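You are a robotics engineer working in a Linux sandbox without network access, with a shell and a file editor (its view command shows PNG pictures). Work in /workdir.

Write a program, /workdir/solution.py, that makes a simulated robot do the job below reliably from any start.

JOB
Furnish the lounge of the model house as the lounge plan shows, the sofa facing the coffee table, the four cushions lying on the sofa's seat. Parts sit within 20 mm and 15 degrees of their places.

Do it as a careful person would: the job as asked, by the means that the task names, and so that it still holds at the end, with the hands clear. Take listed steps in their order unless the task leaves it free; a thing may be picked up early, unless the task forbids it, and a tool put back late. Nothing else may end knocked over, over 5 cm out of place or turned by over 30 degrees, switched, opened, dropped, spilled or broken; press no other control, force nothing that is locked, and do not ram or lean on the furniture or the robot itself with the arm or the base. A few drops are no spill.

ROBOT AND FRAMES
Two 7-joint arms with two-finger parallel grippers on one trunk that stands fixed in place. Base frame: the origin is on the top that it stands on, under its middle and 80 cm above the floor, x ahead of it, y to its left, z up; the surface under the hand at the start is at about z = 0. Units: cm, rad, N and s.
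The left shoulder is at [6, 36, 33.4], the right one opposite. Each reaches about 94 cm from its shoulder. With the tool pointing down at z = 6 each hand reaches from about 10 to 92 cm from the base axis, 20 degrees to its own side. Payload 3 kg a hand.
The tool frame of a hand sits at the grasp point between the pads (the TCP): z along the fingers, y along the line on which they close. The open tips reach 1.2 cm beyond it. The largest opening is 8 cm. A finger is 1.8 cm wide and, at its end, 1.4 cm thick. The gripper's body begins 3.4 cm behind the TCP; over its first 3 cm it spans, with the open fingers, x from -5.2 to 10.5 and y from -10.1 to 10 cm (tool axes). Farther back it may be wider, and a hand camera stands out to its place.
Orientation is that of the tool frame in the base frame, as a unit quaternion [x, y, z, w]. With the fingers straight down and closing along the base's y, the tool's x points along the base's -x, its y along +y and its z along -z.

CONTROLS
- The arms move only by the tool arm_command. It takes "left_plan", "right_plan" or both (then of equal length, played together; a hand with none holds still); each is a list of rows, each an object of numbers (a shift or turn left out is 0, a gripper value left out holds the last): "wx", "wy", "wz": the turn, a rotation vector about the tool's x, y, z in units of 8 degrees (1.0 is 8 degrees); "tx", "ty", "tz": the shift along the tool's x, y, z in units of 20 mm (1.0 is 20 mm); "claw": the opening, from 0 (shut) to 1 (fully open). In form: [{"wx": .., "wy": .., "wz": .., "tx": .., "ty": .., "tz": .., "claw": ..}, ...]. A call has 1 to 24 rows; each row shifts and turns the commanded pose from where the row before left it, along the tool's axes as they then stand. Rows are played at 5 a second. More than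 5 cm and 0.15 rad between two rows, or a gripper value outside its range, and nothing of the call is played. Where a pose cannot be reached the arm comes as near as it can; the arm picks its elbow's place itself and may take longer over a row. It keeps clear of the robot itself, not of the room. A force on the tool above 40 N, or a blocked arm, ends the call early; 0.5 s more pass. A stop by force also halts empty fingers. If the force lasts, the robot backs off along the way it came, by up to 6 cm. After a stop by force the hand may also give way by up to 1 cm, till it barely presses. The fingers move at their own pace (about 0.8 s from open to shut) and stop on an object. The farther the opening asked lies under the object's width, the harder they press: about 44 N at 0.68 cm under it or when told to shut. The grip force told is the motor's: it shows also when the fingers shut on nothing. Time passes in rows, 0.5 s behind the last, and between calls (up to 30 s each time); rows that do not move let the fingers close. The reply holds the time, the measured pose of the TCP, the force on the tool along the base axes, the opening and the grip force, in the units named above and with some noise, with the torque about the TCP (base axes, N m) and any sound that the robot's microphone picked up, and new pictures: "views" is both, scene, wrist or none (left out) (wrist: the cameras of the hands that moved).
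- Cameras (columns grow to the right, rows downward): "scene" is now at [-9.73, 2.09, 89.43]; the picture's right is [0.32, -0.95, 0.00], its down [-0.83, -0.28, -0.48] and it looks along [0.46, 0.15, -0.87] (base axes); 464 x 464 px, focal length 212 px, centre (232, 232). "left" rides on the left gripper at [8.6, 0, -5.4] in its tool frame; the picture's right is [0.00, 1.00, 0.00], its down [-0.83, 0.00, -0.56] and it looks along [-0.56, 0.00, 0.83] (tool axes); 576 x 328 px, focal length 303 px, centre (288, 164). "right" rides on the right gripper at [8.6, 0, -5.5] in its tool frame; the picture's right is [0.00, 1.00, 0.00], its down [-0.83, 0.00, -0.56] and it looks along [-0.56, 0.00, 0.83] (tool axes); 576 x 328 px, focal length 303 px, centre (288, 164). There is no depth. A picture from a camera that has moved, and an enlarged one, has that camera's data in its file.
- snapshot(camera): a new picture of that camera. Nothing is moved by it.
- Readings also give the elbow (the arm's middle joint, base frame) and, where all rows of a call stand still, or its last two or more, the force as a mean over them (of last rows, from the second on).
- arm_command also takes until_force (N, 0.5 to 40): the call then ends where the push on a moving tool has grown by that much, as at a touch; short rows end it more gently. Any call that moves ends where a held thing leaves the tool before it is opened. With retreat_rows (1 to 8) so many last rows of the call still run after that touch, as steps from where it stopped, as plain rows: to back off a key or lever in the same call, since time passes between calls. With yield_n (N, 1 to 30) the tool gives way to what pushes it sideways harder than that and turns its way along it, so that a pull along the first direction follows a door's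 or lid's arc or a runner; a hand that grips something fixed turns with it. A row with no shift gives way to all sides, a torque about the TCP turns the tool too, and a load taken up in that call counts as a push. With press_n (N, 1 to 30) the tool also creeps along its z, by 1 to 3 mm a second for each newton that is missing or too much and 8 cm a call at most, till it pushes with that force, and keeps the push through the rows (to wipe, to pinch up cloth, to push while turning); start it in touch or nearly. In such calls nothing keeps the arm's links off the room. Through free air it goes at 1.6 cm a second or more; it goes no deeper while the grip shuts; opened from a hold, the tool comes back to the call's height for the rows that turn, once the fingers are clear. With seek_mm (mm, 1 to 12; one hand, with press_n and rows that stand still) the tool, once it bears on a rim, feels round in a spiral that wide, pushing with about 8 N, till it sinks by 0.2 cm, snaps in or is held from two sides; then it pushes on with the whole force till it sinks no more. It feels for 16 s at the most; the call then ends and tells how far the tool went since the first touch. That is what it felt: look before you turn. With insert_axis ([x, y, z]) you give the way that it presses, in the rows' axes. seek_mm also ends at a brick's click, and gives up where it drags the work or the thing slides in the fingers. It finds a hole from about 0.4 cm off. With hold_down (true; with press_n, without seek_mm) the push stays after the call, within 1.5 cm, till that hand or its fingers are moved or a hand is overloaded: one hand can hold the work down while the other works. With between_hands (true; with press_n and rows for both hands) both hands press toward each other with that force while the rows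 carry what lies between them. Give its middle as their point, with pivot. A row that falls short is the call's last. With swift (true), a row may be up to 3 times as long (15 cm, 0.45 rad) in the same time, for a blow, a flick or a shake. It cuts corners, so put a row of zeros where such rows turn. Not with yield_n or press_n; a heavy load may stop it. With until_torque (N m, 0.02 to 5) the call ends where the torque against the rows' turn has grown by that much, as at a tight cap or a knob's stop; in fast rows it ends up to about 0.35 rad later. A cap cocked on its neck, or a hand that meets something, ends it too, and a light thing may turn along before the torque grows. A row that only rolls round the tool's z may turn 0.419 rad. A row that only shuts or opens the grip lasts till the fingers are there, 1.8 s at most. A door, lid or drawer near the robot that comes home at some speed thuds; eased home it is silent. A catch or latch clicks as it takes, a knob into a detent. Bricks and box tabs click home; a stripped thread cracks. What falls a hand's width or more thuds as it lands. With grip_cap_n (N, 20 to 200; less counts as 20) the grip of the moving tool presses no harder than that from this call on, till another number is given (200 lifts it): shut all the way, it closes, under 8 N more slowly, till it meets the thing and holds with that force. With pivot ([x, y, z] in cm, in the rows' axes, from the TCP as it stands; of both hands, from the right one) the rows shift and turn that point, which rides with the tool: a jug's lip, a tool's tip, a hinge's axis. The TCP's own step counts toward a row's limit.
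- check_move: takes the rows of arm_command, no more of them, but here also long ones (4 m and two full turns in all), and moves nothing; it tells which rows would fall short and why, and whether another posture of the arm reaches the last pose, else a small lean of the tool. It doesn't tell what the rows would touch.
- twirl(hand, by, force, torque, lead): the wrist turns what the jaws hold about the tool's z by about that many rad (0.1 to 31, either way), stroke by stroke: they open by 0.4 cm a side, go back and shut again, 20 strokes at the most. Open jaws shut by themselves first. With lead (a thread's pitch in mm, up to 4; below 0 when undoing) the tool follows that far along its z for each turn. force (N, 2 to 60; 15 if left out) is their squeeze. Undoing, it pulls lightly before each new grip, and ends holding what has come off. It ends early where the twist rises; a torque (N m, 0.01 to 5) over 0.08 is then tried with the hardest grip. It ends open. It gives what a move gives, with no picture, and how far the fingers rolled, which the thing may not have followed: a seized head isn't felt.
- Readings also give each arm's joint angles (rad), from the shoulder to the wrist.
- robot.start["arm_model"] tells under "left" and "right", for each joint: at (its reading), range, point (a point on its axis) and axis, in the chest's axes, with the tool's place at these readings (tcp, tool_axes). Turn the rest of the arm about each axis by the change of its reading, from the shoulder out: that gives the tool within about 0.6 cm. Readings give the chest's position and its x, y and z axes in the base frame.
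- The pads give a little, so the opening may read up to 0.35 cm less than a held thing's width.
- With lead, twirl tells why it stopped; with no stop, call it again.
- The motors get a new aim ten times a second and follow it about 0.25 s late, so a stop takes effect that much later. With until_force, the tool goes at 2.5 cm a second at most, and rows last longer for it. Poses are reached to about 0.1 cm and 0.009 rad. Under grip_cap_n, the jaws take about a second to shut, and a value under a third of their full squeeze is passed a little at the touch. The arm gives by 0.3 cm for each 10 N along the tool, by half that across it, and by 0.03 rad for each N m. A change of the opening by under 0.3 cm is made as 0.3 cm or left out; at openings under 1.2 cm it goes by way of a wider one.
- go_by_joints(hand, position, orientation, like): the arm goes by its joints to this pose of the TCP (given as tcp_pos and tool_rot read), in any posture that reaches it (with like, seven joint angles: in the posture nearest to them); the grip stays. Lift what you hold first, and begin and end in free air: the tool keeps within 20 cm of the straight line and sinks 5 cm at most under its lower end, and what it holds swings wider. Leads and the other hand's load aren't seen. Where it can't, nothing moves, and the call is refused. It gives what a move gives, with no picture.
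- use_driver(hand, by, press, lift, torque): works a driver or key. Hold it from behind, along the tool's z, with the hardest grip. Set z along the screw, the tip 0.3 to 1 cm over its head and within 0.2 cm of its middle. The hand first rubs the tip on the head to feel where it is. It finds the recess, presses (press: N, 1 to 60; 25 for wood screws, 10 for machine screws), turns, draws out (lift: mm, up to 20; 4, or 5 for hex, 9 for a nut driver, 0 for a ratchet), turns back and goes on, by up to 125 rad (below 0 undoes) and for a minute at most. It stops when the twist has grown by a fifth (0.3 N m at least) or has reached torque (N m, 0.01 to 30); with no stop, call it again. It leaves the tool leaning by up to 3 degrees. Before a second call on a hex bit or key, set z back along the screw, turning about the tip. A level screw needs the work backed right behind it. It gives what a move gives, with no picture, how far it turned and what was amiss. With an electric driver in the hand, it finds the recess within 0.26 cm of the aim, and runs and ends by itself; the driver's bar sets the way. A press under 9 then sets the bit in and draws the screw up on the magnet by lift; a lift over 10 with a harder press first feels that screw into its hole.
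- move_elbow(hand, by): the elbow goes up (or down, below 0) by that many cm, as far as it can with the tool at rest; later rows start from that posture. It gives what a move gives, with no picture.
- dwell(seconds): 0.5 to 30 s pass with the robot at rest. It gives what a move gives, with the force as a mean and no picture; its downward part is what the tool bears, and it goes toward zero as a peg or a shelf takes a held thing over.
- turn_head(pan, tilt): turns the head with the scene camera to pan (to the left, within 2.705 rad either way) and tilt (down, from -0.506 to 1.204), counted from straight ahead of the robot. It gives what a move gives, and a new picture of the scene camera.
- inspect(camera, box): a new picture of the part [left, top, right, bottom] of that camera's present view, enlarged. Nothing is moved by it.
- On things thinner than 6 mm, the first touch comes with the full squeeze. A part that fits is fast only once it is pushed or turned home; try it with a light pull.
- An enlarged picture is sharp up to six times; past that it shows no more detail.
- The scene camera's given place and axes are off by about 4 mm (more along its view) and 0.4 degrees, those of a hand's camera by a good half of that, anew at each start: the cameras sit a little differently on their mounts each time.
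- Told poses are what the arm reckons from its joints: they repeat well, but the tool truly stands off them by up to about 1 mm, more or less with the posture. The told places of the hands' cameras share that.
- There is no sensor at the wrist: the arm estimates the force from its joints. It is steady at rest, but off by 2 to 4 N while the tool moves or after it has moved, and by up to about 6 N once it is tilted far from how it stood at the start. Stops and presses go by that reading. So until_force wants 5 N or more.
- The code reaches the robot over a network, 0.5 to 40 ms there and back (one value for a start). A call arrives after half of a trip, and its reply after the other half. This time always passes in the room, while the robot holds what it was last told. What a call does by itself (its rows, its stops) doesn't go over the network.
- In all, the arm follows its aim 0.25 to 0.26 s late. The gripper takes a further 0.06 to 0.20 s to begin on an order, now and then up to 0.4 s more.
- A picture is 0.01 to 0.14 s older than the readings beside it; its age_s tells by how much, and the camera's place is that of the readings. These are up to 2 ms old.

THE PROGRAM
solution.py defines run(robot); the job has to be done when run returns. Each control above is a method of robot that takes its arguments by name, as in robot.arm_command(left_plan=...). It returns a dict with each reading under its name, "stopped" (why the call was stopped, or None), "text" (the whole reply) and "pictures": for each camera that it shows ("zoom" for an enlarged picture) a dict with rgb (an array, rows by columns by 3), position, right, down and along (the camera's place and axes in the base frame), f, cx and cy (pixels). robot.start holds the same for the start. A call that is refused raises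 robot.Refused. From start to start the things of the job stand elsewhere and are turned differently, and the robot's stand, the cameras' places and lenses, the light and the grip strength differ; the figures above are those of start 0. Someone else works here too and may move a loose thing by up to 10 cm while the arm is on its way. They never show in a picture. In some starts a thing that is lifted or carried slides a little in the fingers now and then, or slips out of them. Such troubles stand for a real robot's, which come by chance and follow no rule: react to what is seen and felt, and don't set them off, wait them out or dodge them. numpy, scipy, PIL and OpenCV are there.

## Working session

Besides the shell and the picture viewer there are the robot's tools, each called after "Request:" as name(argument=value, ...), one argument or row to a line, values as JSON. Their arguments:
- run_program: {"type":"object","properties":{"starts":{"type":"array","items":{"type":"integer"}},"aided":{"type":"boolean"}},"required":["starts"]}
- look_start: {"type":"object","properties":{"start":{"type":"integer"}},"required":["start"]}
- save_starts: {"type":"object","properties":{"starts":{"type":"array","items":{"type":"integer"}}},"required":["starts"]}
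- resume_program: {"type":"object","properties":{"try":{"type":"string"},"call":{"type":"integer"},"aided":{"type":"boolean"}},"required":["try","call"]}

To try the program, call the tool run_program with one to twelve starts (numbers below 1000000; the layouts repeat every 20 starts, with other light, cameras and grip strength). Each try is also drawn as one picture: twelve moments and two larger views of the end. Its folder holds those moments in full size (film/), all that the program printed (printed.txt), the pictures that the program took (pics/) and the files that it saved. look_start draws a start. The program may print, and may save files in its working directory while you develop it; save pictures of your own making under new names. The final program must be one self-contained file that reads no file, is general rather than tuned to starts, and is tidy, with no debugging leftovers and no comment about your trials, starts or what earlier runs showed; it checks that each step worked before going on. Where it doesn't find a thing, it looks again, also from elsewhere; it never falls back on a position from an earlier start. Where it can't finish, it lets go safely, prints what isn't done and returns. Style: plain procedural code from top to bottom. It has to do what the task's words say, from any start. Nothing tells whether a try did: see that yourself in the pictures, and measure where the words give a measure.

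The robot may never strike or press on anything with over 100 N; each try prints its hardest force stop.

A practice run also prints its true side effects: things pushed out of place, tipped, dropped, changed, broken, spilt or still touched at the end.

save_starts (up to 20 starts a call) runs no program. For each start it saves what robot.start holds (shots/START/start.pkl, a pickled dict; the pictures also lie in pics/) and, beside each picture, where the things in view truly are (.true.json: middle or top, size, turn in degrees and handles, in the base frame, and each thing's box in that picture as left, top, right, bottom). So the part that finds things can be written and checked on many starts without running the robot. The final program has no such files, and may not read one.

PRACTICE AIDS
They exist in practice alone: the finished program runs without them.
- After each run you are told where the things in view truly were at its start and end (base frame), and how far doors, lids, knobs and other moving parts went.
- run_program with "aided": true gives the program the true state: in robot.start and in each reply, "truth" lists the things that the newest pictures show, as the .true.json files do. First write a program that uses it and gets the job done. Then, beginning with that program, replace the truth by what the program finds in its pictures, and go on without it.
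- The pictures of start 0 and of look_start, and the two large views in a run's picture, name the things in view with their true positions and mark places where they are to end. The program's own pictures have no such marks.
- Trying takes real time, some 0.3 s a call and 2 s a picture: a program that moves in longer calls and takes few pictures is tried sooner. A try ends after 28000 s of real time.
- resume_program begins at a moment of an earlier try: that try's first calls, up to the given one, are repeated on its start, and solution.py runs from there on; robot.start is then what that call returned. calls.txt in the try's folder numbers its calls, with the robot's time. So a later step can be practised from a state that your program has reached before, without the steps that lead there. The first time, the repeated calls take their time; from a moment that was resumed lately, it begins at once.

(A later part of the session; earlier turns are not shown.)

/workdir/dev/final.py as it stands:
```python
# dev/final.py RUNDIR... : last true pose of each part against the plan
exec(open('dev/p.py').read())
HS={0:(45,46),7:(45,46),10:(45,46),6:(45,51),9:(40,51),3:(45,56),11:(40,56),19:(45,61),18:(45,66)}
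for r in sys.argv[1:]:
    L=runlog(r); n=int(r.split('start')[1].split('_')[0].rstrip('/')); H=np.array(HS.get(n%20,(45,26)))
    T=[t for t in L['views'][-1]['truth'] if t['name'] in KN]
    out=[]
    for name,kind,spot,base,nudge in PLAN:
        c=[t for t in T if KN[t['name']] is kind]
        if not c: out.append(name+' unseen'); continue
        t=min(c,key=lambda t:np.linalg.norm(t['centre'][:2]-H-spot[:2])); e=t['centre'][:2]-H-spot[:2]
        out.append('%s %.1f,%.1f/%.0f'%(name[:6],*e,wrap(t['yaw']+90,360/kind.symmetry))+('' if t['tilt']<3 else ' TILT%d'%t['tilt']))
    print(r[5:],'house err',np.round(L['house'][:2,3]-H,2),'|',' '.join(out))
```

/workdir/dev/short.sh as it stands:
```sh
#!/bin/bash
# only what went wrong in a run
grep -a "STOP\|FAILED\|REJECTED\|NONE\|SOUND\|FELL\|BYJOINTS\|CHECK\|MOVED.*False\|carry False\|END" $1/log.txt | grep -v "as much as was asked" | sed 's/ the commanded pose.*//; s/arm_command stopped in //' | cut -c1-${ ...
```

```bash
cd /workdir && cat src/g_work.py
```

```text
# ---------------------------------------------------------------- planning one move

def aim(part):
    """The pose to set a part down at: by its spot on the plan, following its base as far as the plan allows."""
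    spot, wanted = state.house @ pose(part.spot), state.house @ pose(part.spot + (0, part.nudge, 0))
    if part.base is not None:
        base = state.parts[part.base]
        turn = wrap(yaw_of(base.pose) - yaw_of(state.house), 360 / base.kind.symmetry)
        offset = part.spot + (0, part.nudge, 0) - (*base.spot[:2], 0)
        wanted = pose((*base.pose[:2, 3], 0), yaw_of(state.house) + turn) @ pose(offset)
    return pose((spot - wanted)[:3, 3] * (1 - 1.3 / max(1.3, distance(wanted, spot)))) @ wanted


def in_place(part, slack=0.0):
    """Whether a part stands well within the job's limits; a slack of up to 1 comes nearer to them."""
    if part.pose is None or not supported(part):
        return False
    turn = wrap(yaw_of(part.pose) - yaw_of(state.house), 360 / part.kind.symmetry)
    return (distance(part.pose, state.house @ pose(part.spot)) < 1.55 + 0.25 * slack
            and distance(part.pose, aim(part)) < 0.7 + 0.5 * slack and lean_of(part.pose) < 10
            and abs(turn) < min(9 + 4 * slack, 40 * (1 + slack) / part.kind.radius))


def supported(part):
    """Whether what a part is to stand on or against is in its place."""
    return part.base is None or in_place(state.parts[part.base], 1)


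def leg_holds():
    """Tool poses in the console's frame that pinch one of its legs, slanting in under its top or over its feet."""
    turn, end, side, flip, slant = grid((0, 180), (-6.1, 6.1), [1.1], (90, 270), (42, 54, 126, 138)).T
    legs = pose(np.column_stack([end, side, np.where(slant < 90, 1.85, 0.3)]), roll=-slant)
    return pose(yaw=turn) @ legs @ pose((0, 0, 0.6), flip) @ DOWN


def grasps(part, source, askew):
    """Tool poses that can take a part lying at a pose, their costs and the width that they span.

    They are square to the part or askew from any side; a fallen console is taken by a leg."""
    kind, lying, span = part.kind, fallen(source), part.kind.span if askew else part.kind.width
    foot = max(place(source, corners(kind.solids[0]))[:, 2].min(), lying * state.fixed[cells(source[:3, 3])])
    if askew:
        source = pose((*place(source, fill(kind.solids, 9)).mean(0)[:2], foot))
    turns = ROUND if askew or lying else kind.turns
    turn, pitch, offset = grid(turns, range(-kind.pitch, kind.pitch + 1, 12), [0] if askew else kind.offsets).T
    poses = source @ pose((0, 0, kind.grip), turn) @ pose(np.outer(offset, (1, 0, 0)), pitch=pitch) @ DOWN
    if lying and kind is CONSOLE:
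        poses, offset, span = source @ leg_holds(), 0, LEG_SPAN
    tips = place(poses, corners((-0.9, 0.9, -2, 2, 1.2, 1.2)))[..., 2].min(1)
    poses = raised(poses, np.maximum(0, foot + 0.03 - tips))
    cost = (180 - lean_of(poses)) / 15 + abs(offset) / kind.radius * 3 + 5 * abs(poses[:, 2, 1])
    for failed in part.failed:
        alike = distance(poses, failed) < 0.8
        cost += alike * (4 * (angle_between(poses, failed) < 20) + 2 * (abs(poses[:, :3, 1] @ failed[:3, 1]) > 0.9))
    cost += 100 * ((abs(poses[:, 2, 1]) > 0.2) | (lean_of(poses) < 125))
    return poses, cost, span


def crowding(maps, poses, points):
    """A cost that grows as a body comes near the things on the map, and is 100 or more where it runs into them."""
    points = place(poses, points)
    index = cells(points)
    overlaps = np.array([np.maximum(heights[index] - points[..., 2], 0).max(-1) for heights in maps])
    return (10, 3, 1.2, 0.5) @ np.minimum(overlaps[:4], 1.5) + 0.12 * overlaps[4] + 100 * (overlaps[0] > 1.2)


def plan_moves(part, source, targets, extra=0.0, askew=False):
    """The ways to take a part from a pose to any of the targets, each with its cost."""
    picks, costs, span = grasps(part, source, askew)
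    without, whole = [[widened(heights, margin) for margin in (0, 0.2, 0.5, 0.9, 1.4)]
                      for heights in (height_map(part), height_map())]
    taking, releasing = [fill(finger_solids(span + gap), 0.4) for gap in (PICK_GAP, RELEASE_GAP)]
    costs = costs + crowding(without, picks, taking) + 2 * crowding(whole, picks, HAND_UNDERSIDE)
    kept = np.argsort(costs)[:120]
    picks, costs = picks[kept], costs[kept]
    drops = targets[:, None] @ np.linalg.inv(source) @ picks
    costs = costs + [crowding(without, each, releasing) + 2 * crowding(without, each, HAND_UNDERSIDE) for each in drops]
    occupied = (shortfall(without[0], targets, fill(part.kind.solids[:1], 0.5)) > 0.5) & ~fallen(targets)
    costs += (extra + 100 * occupied)[:, None]
    moves = []
    for hand in SIDE:
        total = costs + (180 - lean_of(drops)) / 15 + abs(twist(hand, picks)[0] - twist(hand, drops)[0]) / 250
        total += sum(np.maximum(strain(hand, poses), strain(hand, raised(poses, 6))) for poses in (picks, drops))
        total += 0.5 * (distance(tool(hand), parking(hand)) < 3)
        for index, best in enumerate(total.argmin(0)):
            moves.append(SimpleNamespace(cost=total[best, index], hand=hand, span=span,
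                                         grasp=picks[index], release=drops[best, index]))
    return moves


def handover_poses(part):
    """Upright poses at a few free, level spots that both arms reach, from where a part can be taken anew."""
    spots = place(state.house, grid(np.arange(-28, 8, 1.0), np.arange(-62, -4, 1.0), [0]))
    spots[:, 2] = state.fixed[cells(spots)]
    heights = height_map(part)
    on_floor, on_bench, in_the_open = [cv2.distanceTransform(np.uint8(free), cv2.DIST_L2, 5)[cells(spots)] * CELL
                                       for free in (abs(heights - FLOOR) < 0.1, heights < 0.1, heights < 6.5)]
    room = np.maximum(on_floor, on_bench) - part.kind.radius
    cost = sum(strain(hand, pose(spots + (0, 0, 8)) @ DOWN) for hand in SIDE) + 3 * ramp(room, 6, 0)
    cost += 1000 * (room < 0.5) + 2 * ramp(in_the_open, 13, 7) + np.linalg.norm(spots - part.last_seen, axis=1) / 40
    chosen = []
    for _ in range(3):
        chosen.append(spots[np.argmin(cost)])
        cost += 2 * (np.linalg.norm(spots - chosen[-1], axis=1) < 6)
    turns = np.arange(0, 360 if fallen(part.pose) else 360 / part.kind.symmetry, 45)
    return np.vstack([pose(spot, turns) for spot in chosen])


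def choose_move(part, limit, aside=False):
    """The cheapest move under a limit that the robot can make, or None.

    It goes straight to the part's place, a little farther off its neighbour if a finger needs that, or else to a spot
    where the other hand or another grasp can take the part. A part that has fallen over is first stood up at such
    a spot, from upside down by way of its side. A small part that is hemmed in may be taken there askew."""
    kind, stops = part.kind, handover_poses(part)
    if aside or fallen(part.pose):
        goals, extra = stops @ kind.rests[int(lean_of(part.pose) > 120)].pose, 0.0
        stops = stops @ pose(rest_of(kind, part.pose).pose[:3, 3] - part.pose[:3, 3]) @ part.pose
    else:
        shift, turn = grid(np.unique([0, 0.2 * np.sign(part.nudge)]), np.arange(0, 360, 360 / kind.symmetry)).T
        goals, extra = aim(part) @ pose(np.outer(shift, (0, 1, 0)), turn), 25 * abs(shift)
    onward = np.array([3 + min(move.cost for move in plan_moves(part, stop, goals, extra)) for stop in stops])
    moves = plan_moves(part, part.pose, goals, extra) + plan_moves(part, part.pose, stops, onward)
    if kind.span:
        moves += plan_moves(part, part.pose, stops, onward + 5, askew=True)
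    for move in sorted(moves, key=lambda move: move.cost)[:30]:
        if move.cost < limit:
            make_way(move.hand)
            there = route(move.hand, tool(move.hand), hover(part, move.grasp))
            on = route(move.hand, move.grasp, move.release, part, np.linalg.inv(part.pose) @ move.grasp)
            if reachable(move.hand, [*thinned(there, 10), move.grasp, *thinned(on, 11), move.release]):
                return move
    return None


# ---------------------------------------------------------------- making one move

def hover(part, grasp):
    return raised(grasp, 5 + 0.7 * part.kind.radius)


def holding(hand, part):
    """Whether the opening fits the part; a leg of the console is too thin to tell from nothing."""
    return min(part.kind.width, part.span) - 0.65 < opening(hand) < part.span + 0.55


def pick(part, hand, grasp):
    """Takes hold of a part after a last look at it. Returns the tool's pose in the part's frame, or None.

    A part that this look misses has to be found again. If it is then still in the same place, it was only hidden."""
    hold = np.linalg.inv(part.pose) @ grasp
    if not glide(hand, hover(part, grasp)):
        part.failed.append(grasp)
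        return None
    seen = glance(hand, part, part.pose)
    if seen is not None:
        note(part, seen)
    elif all(distance(part.pose, earlier) > 0.5 for earlier in part.missed):
        part.missed.append(part.pose)
        return None
    grasp = part.pose @ hold
    set_jaws(hand, part.span + PICK_GAP)
    if move_over(hand, grasp) and lower(hand, grasp) < part.kind.spare:
        hold = np.linalg.inv(part.pose) @ tool(hand)
        set_jaws(hand, 0, part.kind.force)
        if holding(hand, part):
            return hold
    part.failed.append(grasp)
    withdraw(hand, part)
    return None


def withdraw(hand, part):
    """Opens the fingers a little and rises straight out of the way; from a leg it first backs out under the top."""
    if opening(hand) < part.span + PICK_GAP - 0.2:
        set_jaws(hand, max(opening(hand), part.span - 0.1) + RELEASE_GAP)
    if part.span == LEG_SPAN:
        follow(hand, [tool(hand) @ pose((0, 0, -2.5))], 0.7)
    end = hover(part, tool(hand))
    rise(hand, 2.5, 0.7)
    follow(hand, [end], 2)
    sweep = fill(finger_solids(8) + finger_solids(5), 0.7)
    rise(hand, max(0, shortfall(widened(height_map(), 1), tool(hand), sweep) + 1))
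    set_jaws(hand, 8)


def carry(part, hand, hold, target):
    """Carries a held part to above a target pose; True if it arrives in the fingers."""
    path = route(hand, tool(hand), target @ hold, part, hold)
    return rise(hand, 1.2, 0.5) and follow(hand, path, 2.0) and holding(hand, part)


def put_down(hand, part, hold):
    """Sets a part that can't be carried on down at the nearest free spot, or else where it is."""
    options = handover_poses(part) @ rest_of(part.kind, tool(hand) @ np.linalg.inv(hold)).pose
    carry(part, hand, hold, options[np.argmin(angle_between(options @ hold, tool(hand)))])
    if holding(hand, part):
        lower(hand, raised(tool(hand), hold[2, 3] - tool(hand)[2, 3] - 0.3))


def make_move(part, move):
    """One try at moving a part. Afterwards its pose is known again, or None if it has to be looked for."""
    hand, part.span = move.hand, move.span
    target = move.release @ np.linalg.inv(move.grasp) @ part.pose
    hold = pick(part, hand, move.grasp)
    if hold is None:
        return
    release = raised(target @ hold, 0.12 if part.kind is CUSHION else -0.3)
    arrived = carry(part, hand, hold, target) and move_over(hand, release, 1.0) and lower(hand, release) < 1.3
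    if holding(hand, part) and not arrived:
        part.failed.append(move.grasp)
        put_down(hand, part, hold)
    resting = tool(hand) @ np.linalg.inv(hold)
    part.pose, part.last_seen = None, place(resting, [part.kind.key])[0]
    part.last_seen[2] = min(part.last_seen[2], 5)
    withdraw(hand, part)
    if distance(resting, target) < 1.5:
        seen = glance(hand, part, raised(resting, target[2, 3] - resting[2, 3]))
        if seen is not None:
            note(part, seen)


# ---------------------------------------------------------------- the job

def check_house():
    """Follows the house if it has been shifted, for it stands loose on the bench."""
    views = scan(place(state.house, [(-11, -24, FLOOR)])[0])
    if views:
        seeds = pose(grid(*[np.arange(-6, 6.1, 0.4)] * 2, [0])) @ state.house
        found, score = refine(house_model(), seeds, views, 0.4, (0.3, 0.7, 0, 0, 0), (-11, -24, 0))
        if score > 0.6 and distance(found, state.house) > 0.5:
            fix_house(found)


def check_lounge():
    """Measures every part in the lounge anew."""
    views = scan(place(state.house, [(0, -10, 3)])[0], 1.4, 90)
    for part in state.parts.values():
        if part.pose is not None and distance(part.pose, state.house @ pose(part.spot)) < 5:
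            fits = sightings(part, views, part.last_seen, 1.5)
            if fits:
                note(part, fits[0][0])
            if not in_place(part) or not fits:
                locate(part)


def set_aside(part):
    """Takes a part to a free spot; True if it has left where it was."""
    origin = part.pose if locate(part) else None
    for _ in range(3):
        move = None if part.pose is None else choose_move(part, 90, aside=True)
        if move is None:
            break
        make_move(part, move)
        if locate(part) and distance(part.pose, origin) > 3:
            return True
    return False


def make_room(part):
    """Sets aside the largest piece that hems a part in or hides it, with what stands on it, and then the part."""
    near = [other for other in state.parts.values() if other is not part and other.kind is not SOFA
            and other.pose is not None and inside(part.last_seen[None], other.pose, other.kind.solids, 5)[0]]
    if near:
        largest = max(near, key=lambda other: other.kind.radius)
        riders = [other for other in state.parts.values() if other.pose is not None
                  and other.kind.radius < largest.kind.radius and other.pose[2, 3] > largest.pose[2, 3] + 1
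                  and inside(other.pose[None, :3, 3], largest.pose, largest.kind.solids, 0.6)[0]]
        for each in (*riders, largest, part):
            if not set_aside(each):
                return


def furnish():
    """Moves the parts in the plan's order, then checks them all, and goes round again for what is amiss.

    A part that is hemmed in waits for a later round, when its neighbours may be gone; at last room is made for it."""
    for limit, slack in ((10, 0), (20, 0.3), (40, 0.5), (90, 0.6), (90, 0.8), (90, 1)):
        for part in state.parts.values():
            for _ in range(4):
                if in_place(part, slack) or not supported(part) or not locate(part) or in_place(part, slack):
                    break
                move = choose_move(part, max(limit, 40) if state.fixed[cells(part.last_seen)] else limit)
                if move is None:
                    break
                make_move(part, move)
            if 0.5 <= slack < 1 and part.last_seen is not None and supported(part) and not in_place(part, 1):
                make_room(part)
        check_house()
        check_lounge()
        if all(in_place(part, slack) for part in state.parts.values()):
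            return


def let_go():
    """Sets down whatever a hand still holds, opens it and lifts it clear."""
    for hand in SIDE:
        if opening(hand) < 7.5:
            if state.readings[hand + "_grasp_force"] > 5:
                lower(hand, raised(tool(hand), 1.3 - tool(hand)[2, 3]))
                set_jaws(hand, opening(hand) + RELEASE_GAP)
            rise(hand, 10, 1)


def get_ready():
    """Lifts both hands out of the way, opens them and checks their cameras."""
    for hand in SIDE:
        rise(hand, 47 - tool(hand)[2, 3])
    for hand in SIDE:
        follow(hand, [parking(hand, 47)])
        set_jaws(hand, 8)
        calibrate(hand)


def run(robot):
    state.robot, state.readings, state.random = robot, robot.start, np.random.default_rng(0)
    state.cameras, state.clutter, state.parts = {}, np.zeros((0, 3)), {}
    for name, kind, spot, base, nudge in PLAN:
        state.parts[name] = SimpleNamespace(name=name, kind=kind, spot=np.array(spot), base=base, nudge=nudge,
                                            pose=None, last_seen=None, failed=[], missed=[], mistaken=[])
    try:
        get_ready()
        house = find_house()
        if house is None:
            print("Not done: the model house wasn't found, so nothing was moved.")
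            return
        fix_house(house)
        survey(0)
        furnish()
        for hand in SIDE:
            park(hand)
    except robot.Refused as refusal:
        print("The robot refused a command:", refusal)
        let_go()
    left = [part.name for part in state.parts.values() if not in_place(part, 1)]
    print("Not done: " + ", ".join(left) if left else "The lounge is furnished as the plan shows.")
```

```bash
cd /workdir && ls runs | tail -12; for d in runs/042_*; do echo == $d; dev/short.sh $d; grep -a "HOUSE CHECK" $d/log.txt; done; python3 dev/final.py runs/042_*; python3 dev/jumps.py runs/042_*
```

```text
039_start146
039_start147
039_start149
039_start151
040_start151
041_start151
042_start140
042_start150
042_start157
042_start159
042_start161
042_start171
== runs/042_start140
[139]  plan back blue cushion direct/via [11.3, 14.5, 19.5] NONE
[234]   pick FAILED w 8.0
[234] MOVED front blue cushion False t=486 clock 393
[248]  plan front blue cushion direct/via [10.1, 14.3, 16.4] NONE
[274]    STOP row 24 (left hand): the held thing left the tool;
[274]   carry False w 2.14 at [42.8, 19.6, 7.7]
[279] MOVED coffee table False t=535 clock 458
[366]    STOP row 24 (left hand): the held thing left the tool;
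[366]   carry False w 0.78 at [44.2, 22.5, 7.1]
[371] MOVED palm False t=654 clock 612
[402] MOVED palm False t=707 clock 670
[434] MOVED palm False t=760 clock 729
[475] HOUSE CHECK 0.95 [44.85, 46.11, 0.0] 0.21 was [44.87, 46.05, 0.0] 0.16
[498]    BYJOINTS left [31.85, 62.0, 60.16] [0.682, -0.935, -0.691, 1.815, -0.616, 2.044, 0.442]
[560]   pick FAILED w 7.97
[560] MOVED front blue cushion False t=893 clock 911
[597]    BYJOINTS left [31.66, 62.2, 59.94] [-2.494, 0.923, 2.45, 1.826, -0.6, 2.025, 0.417]
[637] HOUSE CHECK 0.94 [44.86, 46.08, 0.0] 0.19 was [44.87, 46.05, 0.0] 0.16
[653] END t=999 cpu=169 rss=417
[475] HOUSE CHECK 0.95 [44.85, 46.11, 0.0] 0.21 was [44.87, 46.05, 0.0] 0.16
[637] HOUSE CHECK 0.94 [44.86, 46.08, 0.0] 0.19 was [44.87, 46.05, 0.0] 0.16
== runs/042_start150
[163] MOVED back blue cushion False t=392 clock 283
[368]  plan palm direct/via [51.5, 17.2, 14.5] NONE
[381] HOUSE CHECK 0.94 [45.03, 45.97, 0.0] -0.2 was [44.95, 45.97, 0.0] 0.04
[428] MOVED palm False t=751 clock 712
[432]    BYJOINTS left [31.91, 61.99, 60.1] [-2.077, 1.187, 2.501, 1.766, -0.827, 2.288, 0.702]
[475] HOUSE CHECK 0.94 [44.97, 45.93, 0.0] -0.16 was [44.95, 45.97, 0.0] 0.04
[501] END t=829 cpu=145 rss=383
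[381] HOUSE CHECK 0.94 [45.03, 45.97, 0.0] -0.2 was [44.95, 45.97, 0.0] 0.04
[475] HOUSE CHECK 0.94 [44.97, 45.93, 0.0] -0.16 was [44.95, 45.97, 0.0] 0.04
== runs/042_start157
[104]    BYJOINTS right [31.92, -62.15, 59.86] [0.654, -0.92, -0.696, 1.824, -0.602, 2.025, 0.415]
[263]  plan front blue cushion direct/via [15.1, 18.2, 21.6] NONE
[377] HOUSE CHECK 0.95 [45.0, 25.72, 0.0] -0.16 was [44.9, 25.95, 0.0] -0.01
[433] HOUSE CHECK 0.95 [45.01, 25.74, 0.0] -0.1 was [44.9, 25.95, 0.0] -0.01
[449] END t=754 cpu=119 rss=294
[377] HOUSE CHECK 0.95 [45.0, 25.72, 0.0] -0.16 was [44.9, 25.95, 0.0] -0.01
[433] HOUSE CHECK 0.95 [45.01, 25.74, 0.0] -0.1 was [44.9, 25.95, 0.0] -0.01
== runs/042_start159
[163] MOVED back blue cushion False t=377 clock 280
[235] MOVED back grey cushion False t=477 clock 405
[440] HOUSE CHECK 0.93 [45.2, 61.09, 0.0] -0.24 was [45.09, 61.11, 0.0] 0.08
[456] END t=753 cpu=114 rss=289
[440] HOUSE CHECK 0.93 [45.2, 61.09, 0.0] -0.24 was [45.09, 61.11, 0.0] 0.08
== runs/042_start161
[149]  plan back blue cushion direct/via [20.1, 14.2, 12.7] NONE
[327]    BYJOINTS left [31.75, 62.04, 59.98] [-2.508, 0.908, 2.452, 1.826, -0.592, 2.019, 0.408]
[357] MOVED palm False t=671 clock 606
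[388] MOVED palm False t=725 clock 662
[406]   glance palm #86 0.41 err 0.13,-0.01,-0.07 yaw 71 lean 75/69 REJECTED
[406]   pick FAILED w 8.0
[406] MOVED palm False t=764 clock 697
[421]  plan palm direct/via [11.9, 15.7, 13.7] NONE
[431] HOUSE CHECK 0.92 [44.85, 25.93, 0.0] 0.3 was [44.96, 25.85, 0.0] 0.15
[476] MOVED back blue cushion False t=853 clock 805
[525]   glance palm #115 0.40 err 0.09,0.00,-0.07 yaw 72 lean 75/69 REJECTED
[543] MOVED palm False t=947 clock 922
[592] HOUSE CHECK 0.92 [44.88, 25.94, 0.0] 0.22 was [44.96, 25.85, 0.0] 0.15
[608] END t=1013 cpu=189 rss=324
[431] HOUSE CHECK 0.92 [44.85, 25.93, 0.0] 0.3 was [44.96, 25.85, 0.0] 0.15
[592] HOUSE CHECK 0.92 [44.88, 25.94, 0.0] 0.22 was [44.96, 25.85, 0.0] 0.15
== runs/042_start171
[125] MOVED sofa False t=333 clock 227
[170]  plan back blue cushion direct/via [111.2, 12.7, 17.4] NONE
[205] MOVED back grey cushion False t=438 clock 345
[259]   glance front grey cushion #62 0.06 err 0.15,-0.05,-0.00 yaw -12 lean 0/0 REJECTED
[259]   pick FAILED w 7.97
[259] MOVED front grey cushion False t=512 clock 435
[535] HOUSE CHECK 0.94 [39.97, 55.93, 0.0] -0.05 was [39.92, 55.99, 0.0] 0.06
[538]    BYJOINTS left [32.12, 62.27, 59.84] [-1.609, -0.611, 0.506, 1.861, 0.29, 1.826, -0.588]
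[587] MOVED back blue cushion False t=842 clock 849
[665] HOUSE CHECK 0.94 [39.92, 55.98, 0.0] -0.06 was [39.92, 55.99, 0.0] 0.06
[681] END t=940 cpu=155 rss=293
[535] HOUSE CHECK 0.94 [39.97, 55.93, 0.0] -0.05 was [39.92, 55.99, 0.0] 0.06
[665] HOUSE CHECK 0.94 [39.92, 55.98, 0.0] -0.06 was [39.92, 55.99, 0.0] 0.06
042_start140 house err [-0.13  0.05] | lamp -0.0,0.0/-3 sofa -0.3,0.1/1 back b -0.6,0.9/1 back g -0.1,0.9/1 front  -0.3,0.6/1 front  -0.4,0.6/1 coffee -0.2,0.1/0 consol 0.0,-0.9/1 palm -0.2,-0.8/3
042_start150 house err [-0.05 -0.03] | lamp -0.0,-0.1/-10 sofa 0.1,0.3/1 back b -0.1,1.0/1 back g -0.1,1.0/0 front  -0.1,0.9/1 front  0.0,0.9/0 coffee 0.1,0.0/1 consol 0.0,-0.9/1 palm 0.1,-0.8/-4
042_start157 house err [-0.1  -0.05] | lamp -0.0,0.1/-2 sofa 0.1,0.3/0 back b -0.1,0.8/0 back g -0.1,0.9/0 front  -0.1,1.3/0 front  -0.1,0.8/0 coffee -0.2,0.1/0 consol 0.0,-0.8/0 palm 0.0,-0.7/0
042_start159 house err [0.09 0.11] | lamp 0.1,0.1/-3 sofa 0.0,0.4/0 back b -0.2,1.2/0 back g -0.2,1.1/0 front  0.0,1.2/1 front  -0.2,1.3/0 coffee 0.2,0.2/0 consol -0.1,-0.7/0 palm -0.2,-0.5/1
042_start161 house err [-0.04 -0.15] | lamp 0.4,-0.1/8 sofa -0.1,0.3/0 back b -0.3,1.0/0 back g -0.2,1.0/1 front  -0.2,1.1/1 front  -0.3,0.8/1 coffee 0.0,-0.1/0 consol 0.0,-1.1/0 palm 0.0,-0.8/3
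042_start171 house err [-0.08 -0.01] | lamp 0.0,0.0/-3 sofa 0.1,0.4/0 back b -0.0,0.8/0 back g -0.1,0.9/1 front  -0.1,0.9/-1 front  0.0,1.0/1 coffee 0.1,0.1/0 consol 0.0,-0.8/1 palm -0.1,-0.7/0
042_start140 
042_start150 
042_start157 
042_start159 
042_start161 
042_start171 coffee c255-259 [35.   5.5  1.1]->[35.9  0.9  1.1] dyaw -1 tilt 0
```

```bash
cd /workdir && grep -a -n "lamp" runs/042_start161/log.txt | cut -c1-200 | head -20; echo; grep -a -n "lamp" runs/042_start150/log.txt | cut -c1-200 | head -20; echo; grep -a "palm" runs/042_start161/log.txt | cut -c1-220 | head -60
```

```text
6:[ 22]    search floor lamp 0.59 err -0.10,0.02,-0.05 yaw -1 lean 0/0; 0.51
10:[ 32]    search floor lamp 0.56 err -0.07,0.02,-0.05 yaw 0 lean 1/0; 0.55
16:[ 42]    search floor lamp 0.62 err -0.12,-0.03,-0.05 yaw -2 lean 1/0; 0.51
31:[ 78]    search floor lamp 0.77 err -0.13,-0.00,-0.05 yaw -1 lean 1/0; 0.31
32:[ 79]  plan lamp direct/via [1.4, 4.3] right pick [41.3, -27.3, 7.2] yaw 3 lean 1 drop [54.3, 9.1, 8.4] yaw 90 lean 0
33:[ 82]   glance lamp #28 0.79 err -0.08,0.02,-0.05 yaw -1 lean 1/0 
39:[ 99]   glance lamp #29 0.79 err 0.13,-0.01,-0.05 yaw -8 lean 0/0 
40:[ 99] MOVED lamp True t=317 clock 178
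142:[441]    search floor lamp 0.79 err 0.14,0.09,-0.05 yaw 1 lean 1/0; 0.37
194:[602]    search floor lamp 0.80 err 0.16,0.08,-0.05 yaw 1 lean 1/0; 0.38

6:[ 22]    search floor lamp 0.52 err 16.84,-23.74,-2.48 yaw -158 lean 81/0; 0.51
11:[ 32]    search floor lamp 0.54 err -0.09,0.09,-0.05 yaw 1 lean 0/0; 0.52
17:[ 42]    search floor lamp 0.55 err -0.11,0.07,-0.05 yaw 1 lean 0/0; 0.50
23:[ 52]    search floor lamp 0.65 err -0.06,0.01,-0.05 yaw 2 lean 1/0; 0.44
32:[ 72]    search floor lamp 0.75 err -0.07,0.08,-0.05 yaw 3 lean 1/0; 0.29
33:[ 73]  plan lamp direct/via [2.1, 4.9] left pick [33.6, -3.5, 7.2] yaw 171 lean 1 drop [54.2, 29.2, 8.4] yaw 90 lean 0
34:[ 77]   glance lamp #28 0.79 err -0.06,0.05,-0.05 yaw 3 lean 1/0 
40:[ 96]   glance lamp #29 0.79 err -0.00,0.03,-0.05 yaw 10 lean 0/0 
41:[ 96] MOVED lamp True t=301 clock 181
134:[391]    search floor lamp 0.74 err -0.01,-0.11,-0.05 yaw 2 lean 1/0; 0.34
168:[485]    search floor lamp 0.77 err 0.00,-0.06,-0.05 yaw 2 lean 1/0; 0.32

[ 22]    search potted palm 0.65 err -0.06,0.05,-0.05 yaw 0 lean 0/0; 0.37
[ 32]    search potted palm 0.64 err -0.06,-0.01,-0.05 yaw -1 lean 0/0; 0.38
[ 42]    search potted palm 0.66 err -0.09,-0.05,-0.05 yaw -0 lean 0/0; 0.36
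[337]    search potted palm 0.80 err -0.06,0.02,-0.05 yaw 2 lean 0/0; 0.38
[338]  plan palm direct/via [9.6, 11.7, 9.3] right ASKEW pick [46.9, -30.8, 1.4] yaw 105 lean 0 drop [44.1, 0.8, 2.6] yaw 143 lean 0
[341]   glance palm #74 0.78 err 0.11,0.13,-0.05 yaw 2 lean 0/0 
[357]   glance palm #75 0.56 err 0.03,-0.45,0.25 yaw -19 lean 0/69 
[357] MOVED palm False t=671 clock 606
[368]    search potted palm 0.83 err -0.12,-0.05,-0.17 yaw 70 lean 75/69; 0.50
[369]  plan palm direct/via [22.7, 12.2, 14.8] right pick [43.6, 0.5, 2.6] yaw 44 lean 9 drop [36.8, -18.1, 1.4] yaw -1 lean 9
[372]   glance palm #80 0.76 err -0.03,0.05,-0.17 yaw 70 lean 75/69 
[388]   glance palm #81 0.69 err -0.05,-0.05,-0.07 yaw 71 lean 75/69 
[388] MOVED palm False t=725 clock 662
[398]    search potted palm 0.81 err -0.07,-0.09,-0.07 yaw 71 lean 75/69; 0.51
[402]  plan palm direct/via [6.3, 10.5, 14.7] left pick [36.7, -18.2, 1.5] yaw -1 lean 27 drop [39.3, -22.2, 1.6] yaw 180 lean 48
[406]   glance palm #86 0.41 err 0.13,-0.01,-0.07 yaw 71 lean 75/69 REJECTED
[406] MOVED palm False t=764 clock 697
[421]    search potted palm 0.76 err -0.02,-0.05,-0.07 yaw 72 lean 75/69; 0.53
[421]  plan palm direct/via [11.9, 15.7, 13.7] NONE
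[521]    search potted palm 0.76 err -0.02,-0.07,-0.07 yaw 72 lean 75/69; 0.55
[522]  plan palm direct/via [10.2, 14.3, 13.8] left pick [36.8, -18.2, 1.5] yaw -0 lean 27 drop [39.3, -22.2, 1.6] yaw 180 lean 48
[525]   glance palm #115 0.40 err 0.09,0.00,-0.07 yaw 72 lean 75/69 REJECTED
[543]   glance palm #116 0.65 err -0.31,-0.01,-0.05 yaw 83 lean 0/0 
[543] MOVED palm False t=947 clock 922
[557]    search potted palm 0.85 err -0.11,-0.08,-0.05 yaw -2 lean 0/0; 0.41
[561]  plan palm direct/via [0.7, 4.1, 9.0] left pick [40.1, -22.2, 1.4] yaw 169 lean 0 drop [47.5, 9.5, 6.2] yaw -105 lean 0
[565]   glance palm #121 0.73 err -0.08,-0.06,-0.05 yaw -2 lean 0/0 
[582]   glance palm #122 0.71 err -0.03,-0.05,-0.05 yaw -2 lean 0/0 
[582] MOVED palm True t=989 clock 987
[602]    search potted palm 0.80 err 0.09,0.07,-0.05 yaw -2 lean 0/0; 0.43
```

```bash
cd /workdir && cat dev/debug.py dev/final.py dev/trace.py; ls runs/042_start161; cat runs/042_start161/printed.txt | tail -20
```

```text
# ======== debug wrapper (practice only)
import pickle, time, functools
KN={'miniature grey sofa':SOFA,'miniature cushion':CUSHION,'miniature console table':CONSOLE,'miniature potted palm':PALM,'miniature floor lamp':LAMP,'miniature coffee table':COFFEE_TABLE}
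LOG=[]; DB=SimpleNamespace(truth=[],calls=0,t0=time.time(),file=None,tag='',n=0,all={})
def say(*a): print('[%3d]'%DB.calls,*a,file=DB.file,flush=True)
def r2(v,n=2): return np.round(np.asarray(v,float),n).tolist()
class Proxy:
    def __init__(s,r): s.r=r; s.start=r.start; s.Refused=r.Refused
    def __getattr__(s,n):
        def f(**k):
            DB.calls+=1; out=getattr(s.r,n)(**k)
            if n in('snapshot','inspect'): DB.truth=out.get('truth') or []
            if out.get('stopped'): say('   STOP',n,out['stopped'],'w',[out.get(h+'_gripper_width') for h in SIDE])
            snd=[l for l in out['text'].split('\n') if 'sound' in l or 'heard' in l]
            if snd: say('   SOUND',snd)
            if n=='check_move' and 'short' in out['text']: say('   CHECK',list(k)[0],len(list(k.values())[0]),'rows',out['text'][out['text'].find('('):][:110])
            if n=='go_by_joints' and abs(np.subtract(state.readings[k['hand']+'_joint angles'],k['like'])).max()>.9: say('   BYJOINTS',k['hand'],state.readings[k['hand']+'_tcp_pos'],state.readings[k['hand']+'_joint angles'])
            return out
        return f
def terr(kind,P):
    if P is None: return 'none'
    c=[t for t in DB.truth if KN.get(t['name']) is kind]
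    if not c: return 'at %s (no truth)'%r2(P[:3,3],1)
    t=min(c,key=lambda t:np.linalg.norm(np.array(t['centre'])-P[:3,3]))
    return 'err %s yaw %.0f lean %.0f/%s'%(','.join('%.2f'%x for x in place(P,[(0,0,t['size'][2]/2)])[0]-t['centre']),wrap(yaw_of(P)-t['yaw']-90,360/kind.symmetry),lean_of(P),t['tilt'])
def hook(name,after,before=None):
    f=globals()[name]
    def g(*a,**k):
        if before: before(*a,**k)
        out=f(*a,**k)
        try: after(out,*a,**k)
        except Exception as e: say('DEBUGERR',name,repr(e))
        return out
    globals()[name]=g
def _mv(out,picture,camera,hidden):
    p=dict(picture); p['rgb']=cv2.imencode('.png',p['rgb'])[1]; out.id=len(LOG)
    LOG.append(dict(picture=p,shift=camera.shift,hidden=hidden,truth=DB.truth,call=DB.calls,readings={k:v for k,v in state.readings.items() if k not in('pictures','truth')},tag=DB.tag))
hook('make_view',_mv)
EV=[]
def tag(t): return lambda *a,**k: setattr(DB,'tag',t+' '+' '.join(x.name for x in a if hasattr(x,'name')))
hook('calibrate',lambda o,h: say('calib',h,r2(state.cameras[h].shift),state.cameras[h].sure),tag('calib'))
hook('fix_house',lambda _,o: say('house',r2(o[:3,3]),r2(yaw_of(o))))
hook('scan',lambda o,t,zoom=1,yaw=0,slant=0:(say(' scan',r2(t,1),round(zoom,1),yaw,'views',[v.id for v in o]),EV.append(('scan',[v.id for v in o],t,zoom,state.clutter.astype(np.float32)))),tag('scan'))
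def _se(o,kind,views,spots,count,hd):
    nm=[k for k,v in KN.items() if v is kind][0][10:]
    if o and o[0][1]>kind.least-.06 or len(spots)<2000: say('   search'+' PERCHED'*bool(hd>0),nm,'; '.join('%.2f %s'%(s,terr(kind,p))+(' tint %.2f'%blueness(p,views) if kind is CUSHION else '') if i<count and s>kind.least-.06 else '%.2f'%s for i,(p,s) in enumerate([x for x in o if kind is not CUSHION or len(spots)<2000 or lean_of(x[0])<45][:count+1])))
hook('search',_se)
def _rf(o,*a,**k): DB.last=o
hook('refine',_rf)
hook('glance',lambda o,h,part,e:(say('  glance',part.name,'#%d'%(len(LOG)-1),'%.2f'%DB.last[1],terr(part.kind,DB.last[0]),'' if o is not None else 'REJECTED'),EV.append(('glance',len(LOG)-1,part.name,e))),tag('glance'))
hook('check_house',lambda o: say('HOUSE CHECK %.2f'%DB.last[1],r2(DB.last[0][:3,3]),r2(yaw_of(DB.last[0])),'was',r2(state.house[:3,3]),r2(yaw_of(state.house))))
DB.pm=[]
hook('plan_moves',lambda o,*a,**k: DB.pm.append(min(m.cost for m in o) if o else 999))
def _pm(o,part,limit,aside=False):
    o=o and (o.hand+' ASKEW'*bool(abs(o.cost-DB.pm[-1])<1e-6 and part.kind.span),o.grasp,o.release)
    say(' plan'+' ASIDE'*aside,part.name,'direct/via',r2(DB.pm[-3 if part.kind.span else -2:],1),*((o[0],'pick',r2(o[1][:3,3],1),'yaw %.0f lean %.0f'%(yaw_of(o[1]),180-lean_of(o[1])),'drop',r2(o[2][:3,3],1),'yaw %.0f lean %.0f'%(yaw_of(o[2]),180-lean_of(o[2]))) if o else ['NONE']))
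hook('choose_move',_pm)
hook('follow',lambda o,h,poses,*a,**k: o or state.readings['stopped'] or say('   FELL SHORT',h,r2(tool(h)[:3,3],1),'of',r2(poses[-1][:3,3],1),'elbows',state.readings['left_elbow'],state.readings['right_elbow'],'q',state.readings[h+'_joint angles'],[l for l in state.readings['text'].split('\n') if 'short' in l or 'reach' in l]))
hook('lower',lambda o,h,t: say('  lower stop %.2f'%o,'F',state.readings[h+'_contact_force']))
hook('pick',lambda o,part,h,*a: say('  pick','ok' if o is not None else 'FAILED','w',opening(h)))
hook('park',lambda o,h: abs(np.subtract(state.readings[h+'_joint angles'],PARKED_JOINTS)).max()>.1 and say('  PARKED ODD',h,state.readings[h+'_joint angles']))
hook('carry',lambda o,part,h,*a: say('  carry',o,'w',opening(h),'at',r2(tool(h)[:3,3],1)))
hook('make_move',lambda o,part,*a: say('MOVED',part.name,in_place(part),'t=%.0f clock %.0f'%(time.time()-DB.t0,state.readings['clock'])))
_run=run
def run(robot):
    DB.file=open('log.txt','w')
    try:
        _run(Proxy(robot))
    finally:
        pickle.dump(dict(views=LOG,events=EV,house=getattr(state,'house',None)),open('log.pkl','wb'))
        import resource; say('END t=%.0f cpu=%.0f rss=%d'%(time.time()-DB.t0,time.process_time(),resource.getrusage(0).ru_maxrss/1024))
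# dev/final.py RUNDIR... : last true pose of each part against the plan
exec(open('dev/p.py').read())
HS={0:(45,46),7:(45,46),10:(45,46),6:(45,51),9:(40,51),3:(45,56),11:(40,56),19:(45,61),18:(45,66)}
for r in sys.argv[1:]:
    L=runlog(r); n=int(r.split('start')[1].split('_')[0].rstrip('/')); H=np.array(HS.get(n%20,(45,26)))
    T=[t for t in L['views'][-1]['truth'] if t['name'] in KN]
    out=[]
    for name,kind,spot,base,nudge in PLAN:
        c=[t for t in T if KN[t['name']] is kind]
        if not c: out.append(name+' unseen'); continue
        t=min(c,key=lambda t:np.linalg.norm(t['centre'][:2]-H-spot[:2])); e=t['centre'][:2]-H-spot[:2]
        out.append('%s %.1f,%.1f/%.0f'%(name[:6],*e,wrap(t['yaw']+90,360/kind.symmetry))+('' if t['tilt']<3 else ' TILT%d'%t['tilt']))
    print(r[5:],'house err',np.round(L['house'][:2,3]-H,2),'|',' '.join(out))
# dev/trace.py RUNDIR name : changes of a thing's true pose through a run
exec(open('dev/p.py').read())
L=runlog(sys.argv[1])
for nm in sys.argv[2:]:
  last=[]
  for i,e in enumerate(L['views']):
    for t in e['truth']:
        if nm in t['name'] and 'centre' in t:
            k=(tuple(t['centre']),t.get('yaw'),t.get('tilt'))
            if k not in last: print(nm,'#%d call %d'%(i,e['call']),e['tag'],*k); last.append(k)
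calls.txt
film
film.png
log.pkl
log.txt
pics
printed.txt
solution.py
The lounge is furnished as the plan shows.
```

```bash
cd /workdir && grep -a "palm" runs/042_start150/log.txt | cut -c1-220 | tail -14; echo; grep -a -v "scan\|search" runs/042_start140/log.txt | sed -n 25,130p | cut -c1-200
```

```text
[368]    search potted palm 0.82 err -0.04,-0.08,-0.07 yaw -8 lean 75/77; 0.56
[368]  plan palm direct/via [51.5, 17.2, 14.5] NONE
[404]    search potted palm 0.83 err 0.02,-0.08,-0.07 yaw -7 lean 75/77; 0.57
[408]  plan palm direct/via [5.9, 9.3, 13.5] left pick [45.2, -14.8, 1.5] yaw 2 lean 27 drop [32.8, 2.0, 1.6] yaw -0 lean 48
[412]   glance palm #94 0.62 err 0.18,0.11,-0.07 yaw -7 lean 75/77 
[428]   glance palm #95 0.80 err -0.06,0.01,-0.05 yaw -7 lean 0/0 
[428] MOVED palm False t=751 clock 712
[442]    search potted palm 0.83 err -0.12,0.05,-0.05 yaw -0 lean 0/0; 0.37
[443]  plan palm direct/via [0.6, 3.5, 8.5] left pick [32.0, 2.3, 1.4] yaw -135 lean 0 drop [47.5, 29.5, 6.2] yaw 39 lean 0
[447]   glance palm #100 0.75 err -0.09,0.09,-0.05 yaw -0 lean 0/0 
[465]   glance palm #101 0.80 err -0.00,0.08,-0.05 yaw 5 lean 0/0 
[465] MOVED palm True t=798 clock 779
[485]    search potted palm 0.82 err 0.03,-0.00,-0.05 yaw -5 lean 0/0; 0.51
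[495]    search potted palm 0.84 err -0.03,0.04,-0.05 yaw -0 lean 0/0; 0.39

[157]   glance back grey cushion #44 0.88 err -0.03,-0.01,0.00 yaw -0 lean 0/0 
[161]   lower stop 0.09 F [-0.4, 0.8, 1.3]
[162]   pick ok w 1.93
[165]   carry True w 1.92 at [46.0, 37.2, 12.1]
[169]   lower stop 0.06 F [-0.3, 0.3, -0.4]
[175]   glance back grey cushion #45 0.86 err -0.06,-0.01,-0.00 yaw -0 lean 0/0 
[175] MOVED back grey cushion True t=404 clock 293
[187]  plan front grey cushion direct/via [5.6, 8.4, 12.2] left pick [37.6, -14.3, 1.2] yaw -155 lean 0 drop [41.9, 37.1, 4.5] yaw 1 lean 0
[191]   glance front grey cushion #50 0.90 err -0.10,-0.01,-0.00 yaw 0 lean 0/0 
[195]   lower stop 0.10 F [1.3, -0.2, -0.1]
[196]   pick ok w 1.93
[200]   carry True w 1.93 at [42.0, 36.9, 7.7]
[203]   lower stop 0.03 F [0.9, 0.2, 1.9]
[209]   glance front grey cushion #51 0.76 err 0.08,0.04,-0.00 yaw 1 lean 0/0 
[209] MOVED front grey cushion True t=454 clock 354
[220]  plan front blue cushion direct/via [8.1, 12.1, 16.2] left pick [49.7, -13.3, 1.4] yaw -132 lean 12 drop [38.6, 37.1, 4.7] yaw 1 lean 12
[224]   glance front blue cushion #56 0.91 err -0.05,-0.02,-0.10 yaw 3 lean 0/11 
[228]   lower stop 0.13 F [-1.6, 0.7, 2.0]
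[234]   pick FAILED w 8.0
[234] MOVED front blue cushion False t=486 clock 393
[248]  plan front blue cushion direct/via [10.1, 14.3, 16.4] NONE
[262]  plan coffee table direct/via [0.8, 3.9] left pick [39.2, -7.4, 2.0] yaw -79 lean 0 drop [43.9, 44.2, 3.2] yaw 0 lean 0
[266]   glance coffee table #65 0.80 err -0.05,0.00,-0.05 yaw -0 lean 0/0 
[271]   lower stop 0.02 F [0.9, 0.4, 1.6]
[272]   pick ok w 3.74
[274]    STOP arm_command stopped in row 24 (left hand): the held thing left the tool; the commanded pose is now the measured one w [2.14, 8.0]
[274]   carry False w 2.14 at [42.8, 19.6, 7.7]
[279] MOVED coffee table False t=535 clock 458
[290]  plan coffee table direct/via [1.6, 3.8] left pick [42.7, 17.5, 3.2] yaw 151 lean 0 drop [43.9, 44.2, 3.2] yaw 0 lean 0
[294]   glance coffee table #70 0.74 err -0.08,0.05,-0.05 yaw 1 lean 0/0 
[299]   lower stop -0.03 F [-0.1, 0.3, 0.4]
[300]   pick ok w 3.74
[304]   carry True w 3.74 at [43.8, 44.3, 4.8]
[307]    STOP arm_command stopped in row 12 (left hand): the force on the tool changed by as much as was asked; the commanded pose now lies on the row's line, as far along as the tool got w [3.74, 8.0
[307]   lower stop 0.30 F [0.4, 0.2, 0.8]
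[313]   glance coffee table #71 0.89 err -0.02,0.00,-0.05 yaw 0 lean 0/0 
[313] MOVED coffee table True t=582 clock 517
[324]  plan console direct/via [1.6, 4.9] left pick [38.2, 5.4, 3.6] yaw 0 lean 0 drop [45.0, 29.5, 4.8] yaw 1 lean 0
[327]   glance console #76 0.76 err -0.00,-0.02,-0.05 yaw 0 lean 0/0 
[332]   lower stop 0.07 F [1.0, -0.2, -0.4]
[333]   pick ok w 2.34
[335]   carry True w 2.34 at [45.0, 29.4, 7.9]
[338]    STOP arm_command stopped in row 10 (left hand): the force on the tool changed by as much as was asked; the commanded pose now lies on the row's line, as far along as the tool got w [2.34, 8.0
[338]   lower stop 0.30 F [0.7, 0.9, 0.4]
[344]   glance console #77 0.58 err 0.08,0.02,-0.05 yaw -0 lean 0/0 
[344] MOVED console True t=620 clock 566
[355]  plan palm direct/via [0.4, 3.3, 8.0] left pick [22.0, -0.1, 1.4] yaw -158 lean 0 drop [47.5, 29.6, 6.3] yaw -105 lean 0
[359]   glance palm #82 0.75 err -0.10,-0.00,-0.05 yaw -1 lean 0/0 
[363]   lower stop -0.10 F [0.9, 0.0, 0.6]
[364]   pick ok w 1.57
[366]    STOP arm_command stopped in row 24 (left hand): the held thing left the tool; the commanded pose is now the measured one w [0.78, 8.0]
[366]   carry False w 0.78 at [44.2, 22.5, 7.1]
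[371] MOVED palm False t=654 clock 612
[382]  plan palm direct/via [253.3, 130.0, 14.5] left ASKEW pick [41.4, 22.6, 2.6] yaw -15 lean 0 drop [32.8, -0.5, 1.4] yaw -150 lean 0
[385]   glance palm #87 0.79 err -0.08,-0.01,0.03 yaw 176 lean 75/79 
[389]   lower stop 0.11 F [1.6, 0.2, 0.7]
[390]   pick ok w 2.03
[393]   carry True w 2.03 at [32.9, -0.6, 3.0]
[396]    STOP arm_command stopped in row 11 (left hand): the force on the tool changed by as much as was asked; the commanded pose now lies on the row's line, as far along as the tool got w [2.03, 8.0
[396]   lower stop 0.23 F [-0.6, 0.7, 1.0]
[402]   glance palm #88 0.75 err -0.15,0.12,0.03 yaw -179 lean 75/79 
[402] MOVED palm False t=707 clock 670
[414]  plan palm direct/via [9.3, 13.4, 14.8] left pick [33.0, -0.7, 1.5] yaw -39 lean 51 drop [40.3, -12.0, 1.6] yaw -0 lean 24
[417]   glance palm #93 0.87 err -0.03,0.06,0.03 yaw 177 lean 75/79 
[421]   lower stop 0.05 F [0.1, 1.1, -2.4]
[422]   pick ok w 1.88
[425]   carry True w 1.88 at [40.2, -11.9, 3.0]
[428]    STOP arm_command stopped in row 12 (left hand): the force on the tool changed by as much as was asked; the commanded pose now lies on the row's line, as far along as the tool got w [1.88, 8.0
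[428]   lower stop 0.41 F [-0.3, 1.2, -0.2]
[434]   glance palm #94 0.70 err 0.09,-0.06,-0.05 yaw 144 lean 0/0 
[434] MOVED palm False t=760 clock 729
[445]  plan palm direct/via [0.6, 3.4, 8.4] left pick [40.9, -11.7, 1.4] yaw -94 lean 0 drop [47.5, 29.6, 6.3] yaw 51 lean 0
[448]   glance palm #99 0.74 err -0.03,-0.00,-0.05 yaw -0 lean 0/0 
[452]   lower stop -0.01 F [1.6, 0.6, -0.5]
[453]   pick ok w 1.63
[456]   carry True w 1.58 at [47.5, 29.5, 7.8]
[459]    STOP arm_command stopped in row 10 (left hand): the force on the tool changed by as much as was asked; the commanded pose now lies on the row's line, as far along as the tool got w [1.58, 8.0
[459]   lower stop 0.36 F [0.8, 0.2, 0.4]
[465]   glance palm #100 0.77 err 0.07,0.16,-0.05 yaw 11 lean 0/0 
[465] MOVED palm True t=798 clock 780
[475] HOUSE CHECK 0.95 [44.85, 46.11, 0.0] 0.21 was [44.87, 46.05, 0.0] 0.16
[498]    BYJOINTS left [31.85, 62.0, 60.16] [0.682, -0.935, -0.691, 1.815, -0.616, 2.044, 0.442]
[509]  plan back blue cushion direct/via [4.6, 7.3, 11.9] left pick [27.7, 7.0, 1.2] yaw -67 lean 0 drop [49.3, 37.1, 4.5] yaw 1 lean 0
[512]   glance back blue cushion #117 0.89 err 0.01,-0.01,0.00 yaw 0 lean 0/0 
[516]   lower stop 0.04 F [1.5, 0.0, 0.7]
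[517]   pick ok w 1.93
[520]   carry True w 1.92 at [49.4, 37.2, 7.9]
[523]    STOP arm_command stopped in row 11 (left hand): the force on the tool changed by as much as was asked; the commanded pose now lies on the row's line, as far along as the tool got w [1.92, 8.0
[523]   lower stop 0.10 F [2.1, -0.9, 2.0]
[529]   glance back blue cushion #118 0.72 err -0.01,0.05,-0.00 yaw -1 lean 0/0 
[529] MOVED back blue cushion True t=862 clock 862
[546]  plan front blue cushion direct/via [11.8, 14.0, 18.6] left pick [50.9, -13.3, 1.4] yaw -146 lean 12 drop [37.7, 36.9, 4.7] yaw 1 lean 12
[550]   glance front blue cushion #123 0.91 err -0.07,0.02,-0.10 yaw 3 lean 0/171 
[554]   lower stop 0.14 F [0.1, 0.7, 1.2]
[560]   pick FAILED w 7.97
[560] MOVED front blue cushion False t=893 clock 911
[572]  plan front blue cushion direct/via [15.5, 17.3, 19.2] left pick [50.8, -13.2, 1.4] yaw 37 lean 12 drop [37.7, 36.9, 4.7] yaw -179 lean 12
[575]   glance front blue cushion #128 0.80 err 0.16,0.15,0.00 yaw 0 lean 0/2 
[579]   lower stop 0.16 F [-0.9, 1.0, 3.7]
[580]   pick ok w 1.93
[584]   carry True w 1.93 at [37.6, 36.9, 8.0]
[587]    STOP arm_command stopped in row 13 (left hand): the force on the tool changed by as much as was asked; the commanded pose now lies on the row's line, as far along as the tool got w [1.93, 8.0
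[587]   lower stop 0.03 F [0.6, 0.1, 0.8]
[593]   glance front blue cushion #129 0.75 err -0.13,0.07,-0.00 yaw -1 lean 0/0 
[593] MOVED front blue cushion True t=937 clock 970
[597]    BYJOINTS left [31.66, 62.2, 59.94] [-2.494, 0.923, 2.45, 1.826, -0.6, 2.025, 0.417]
```

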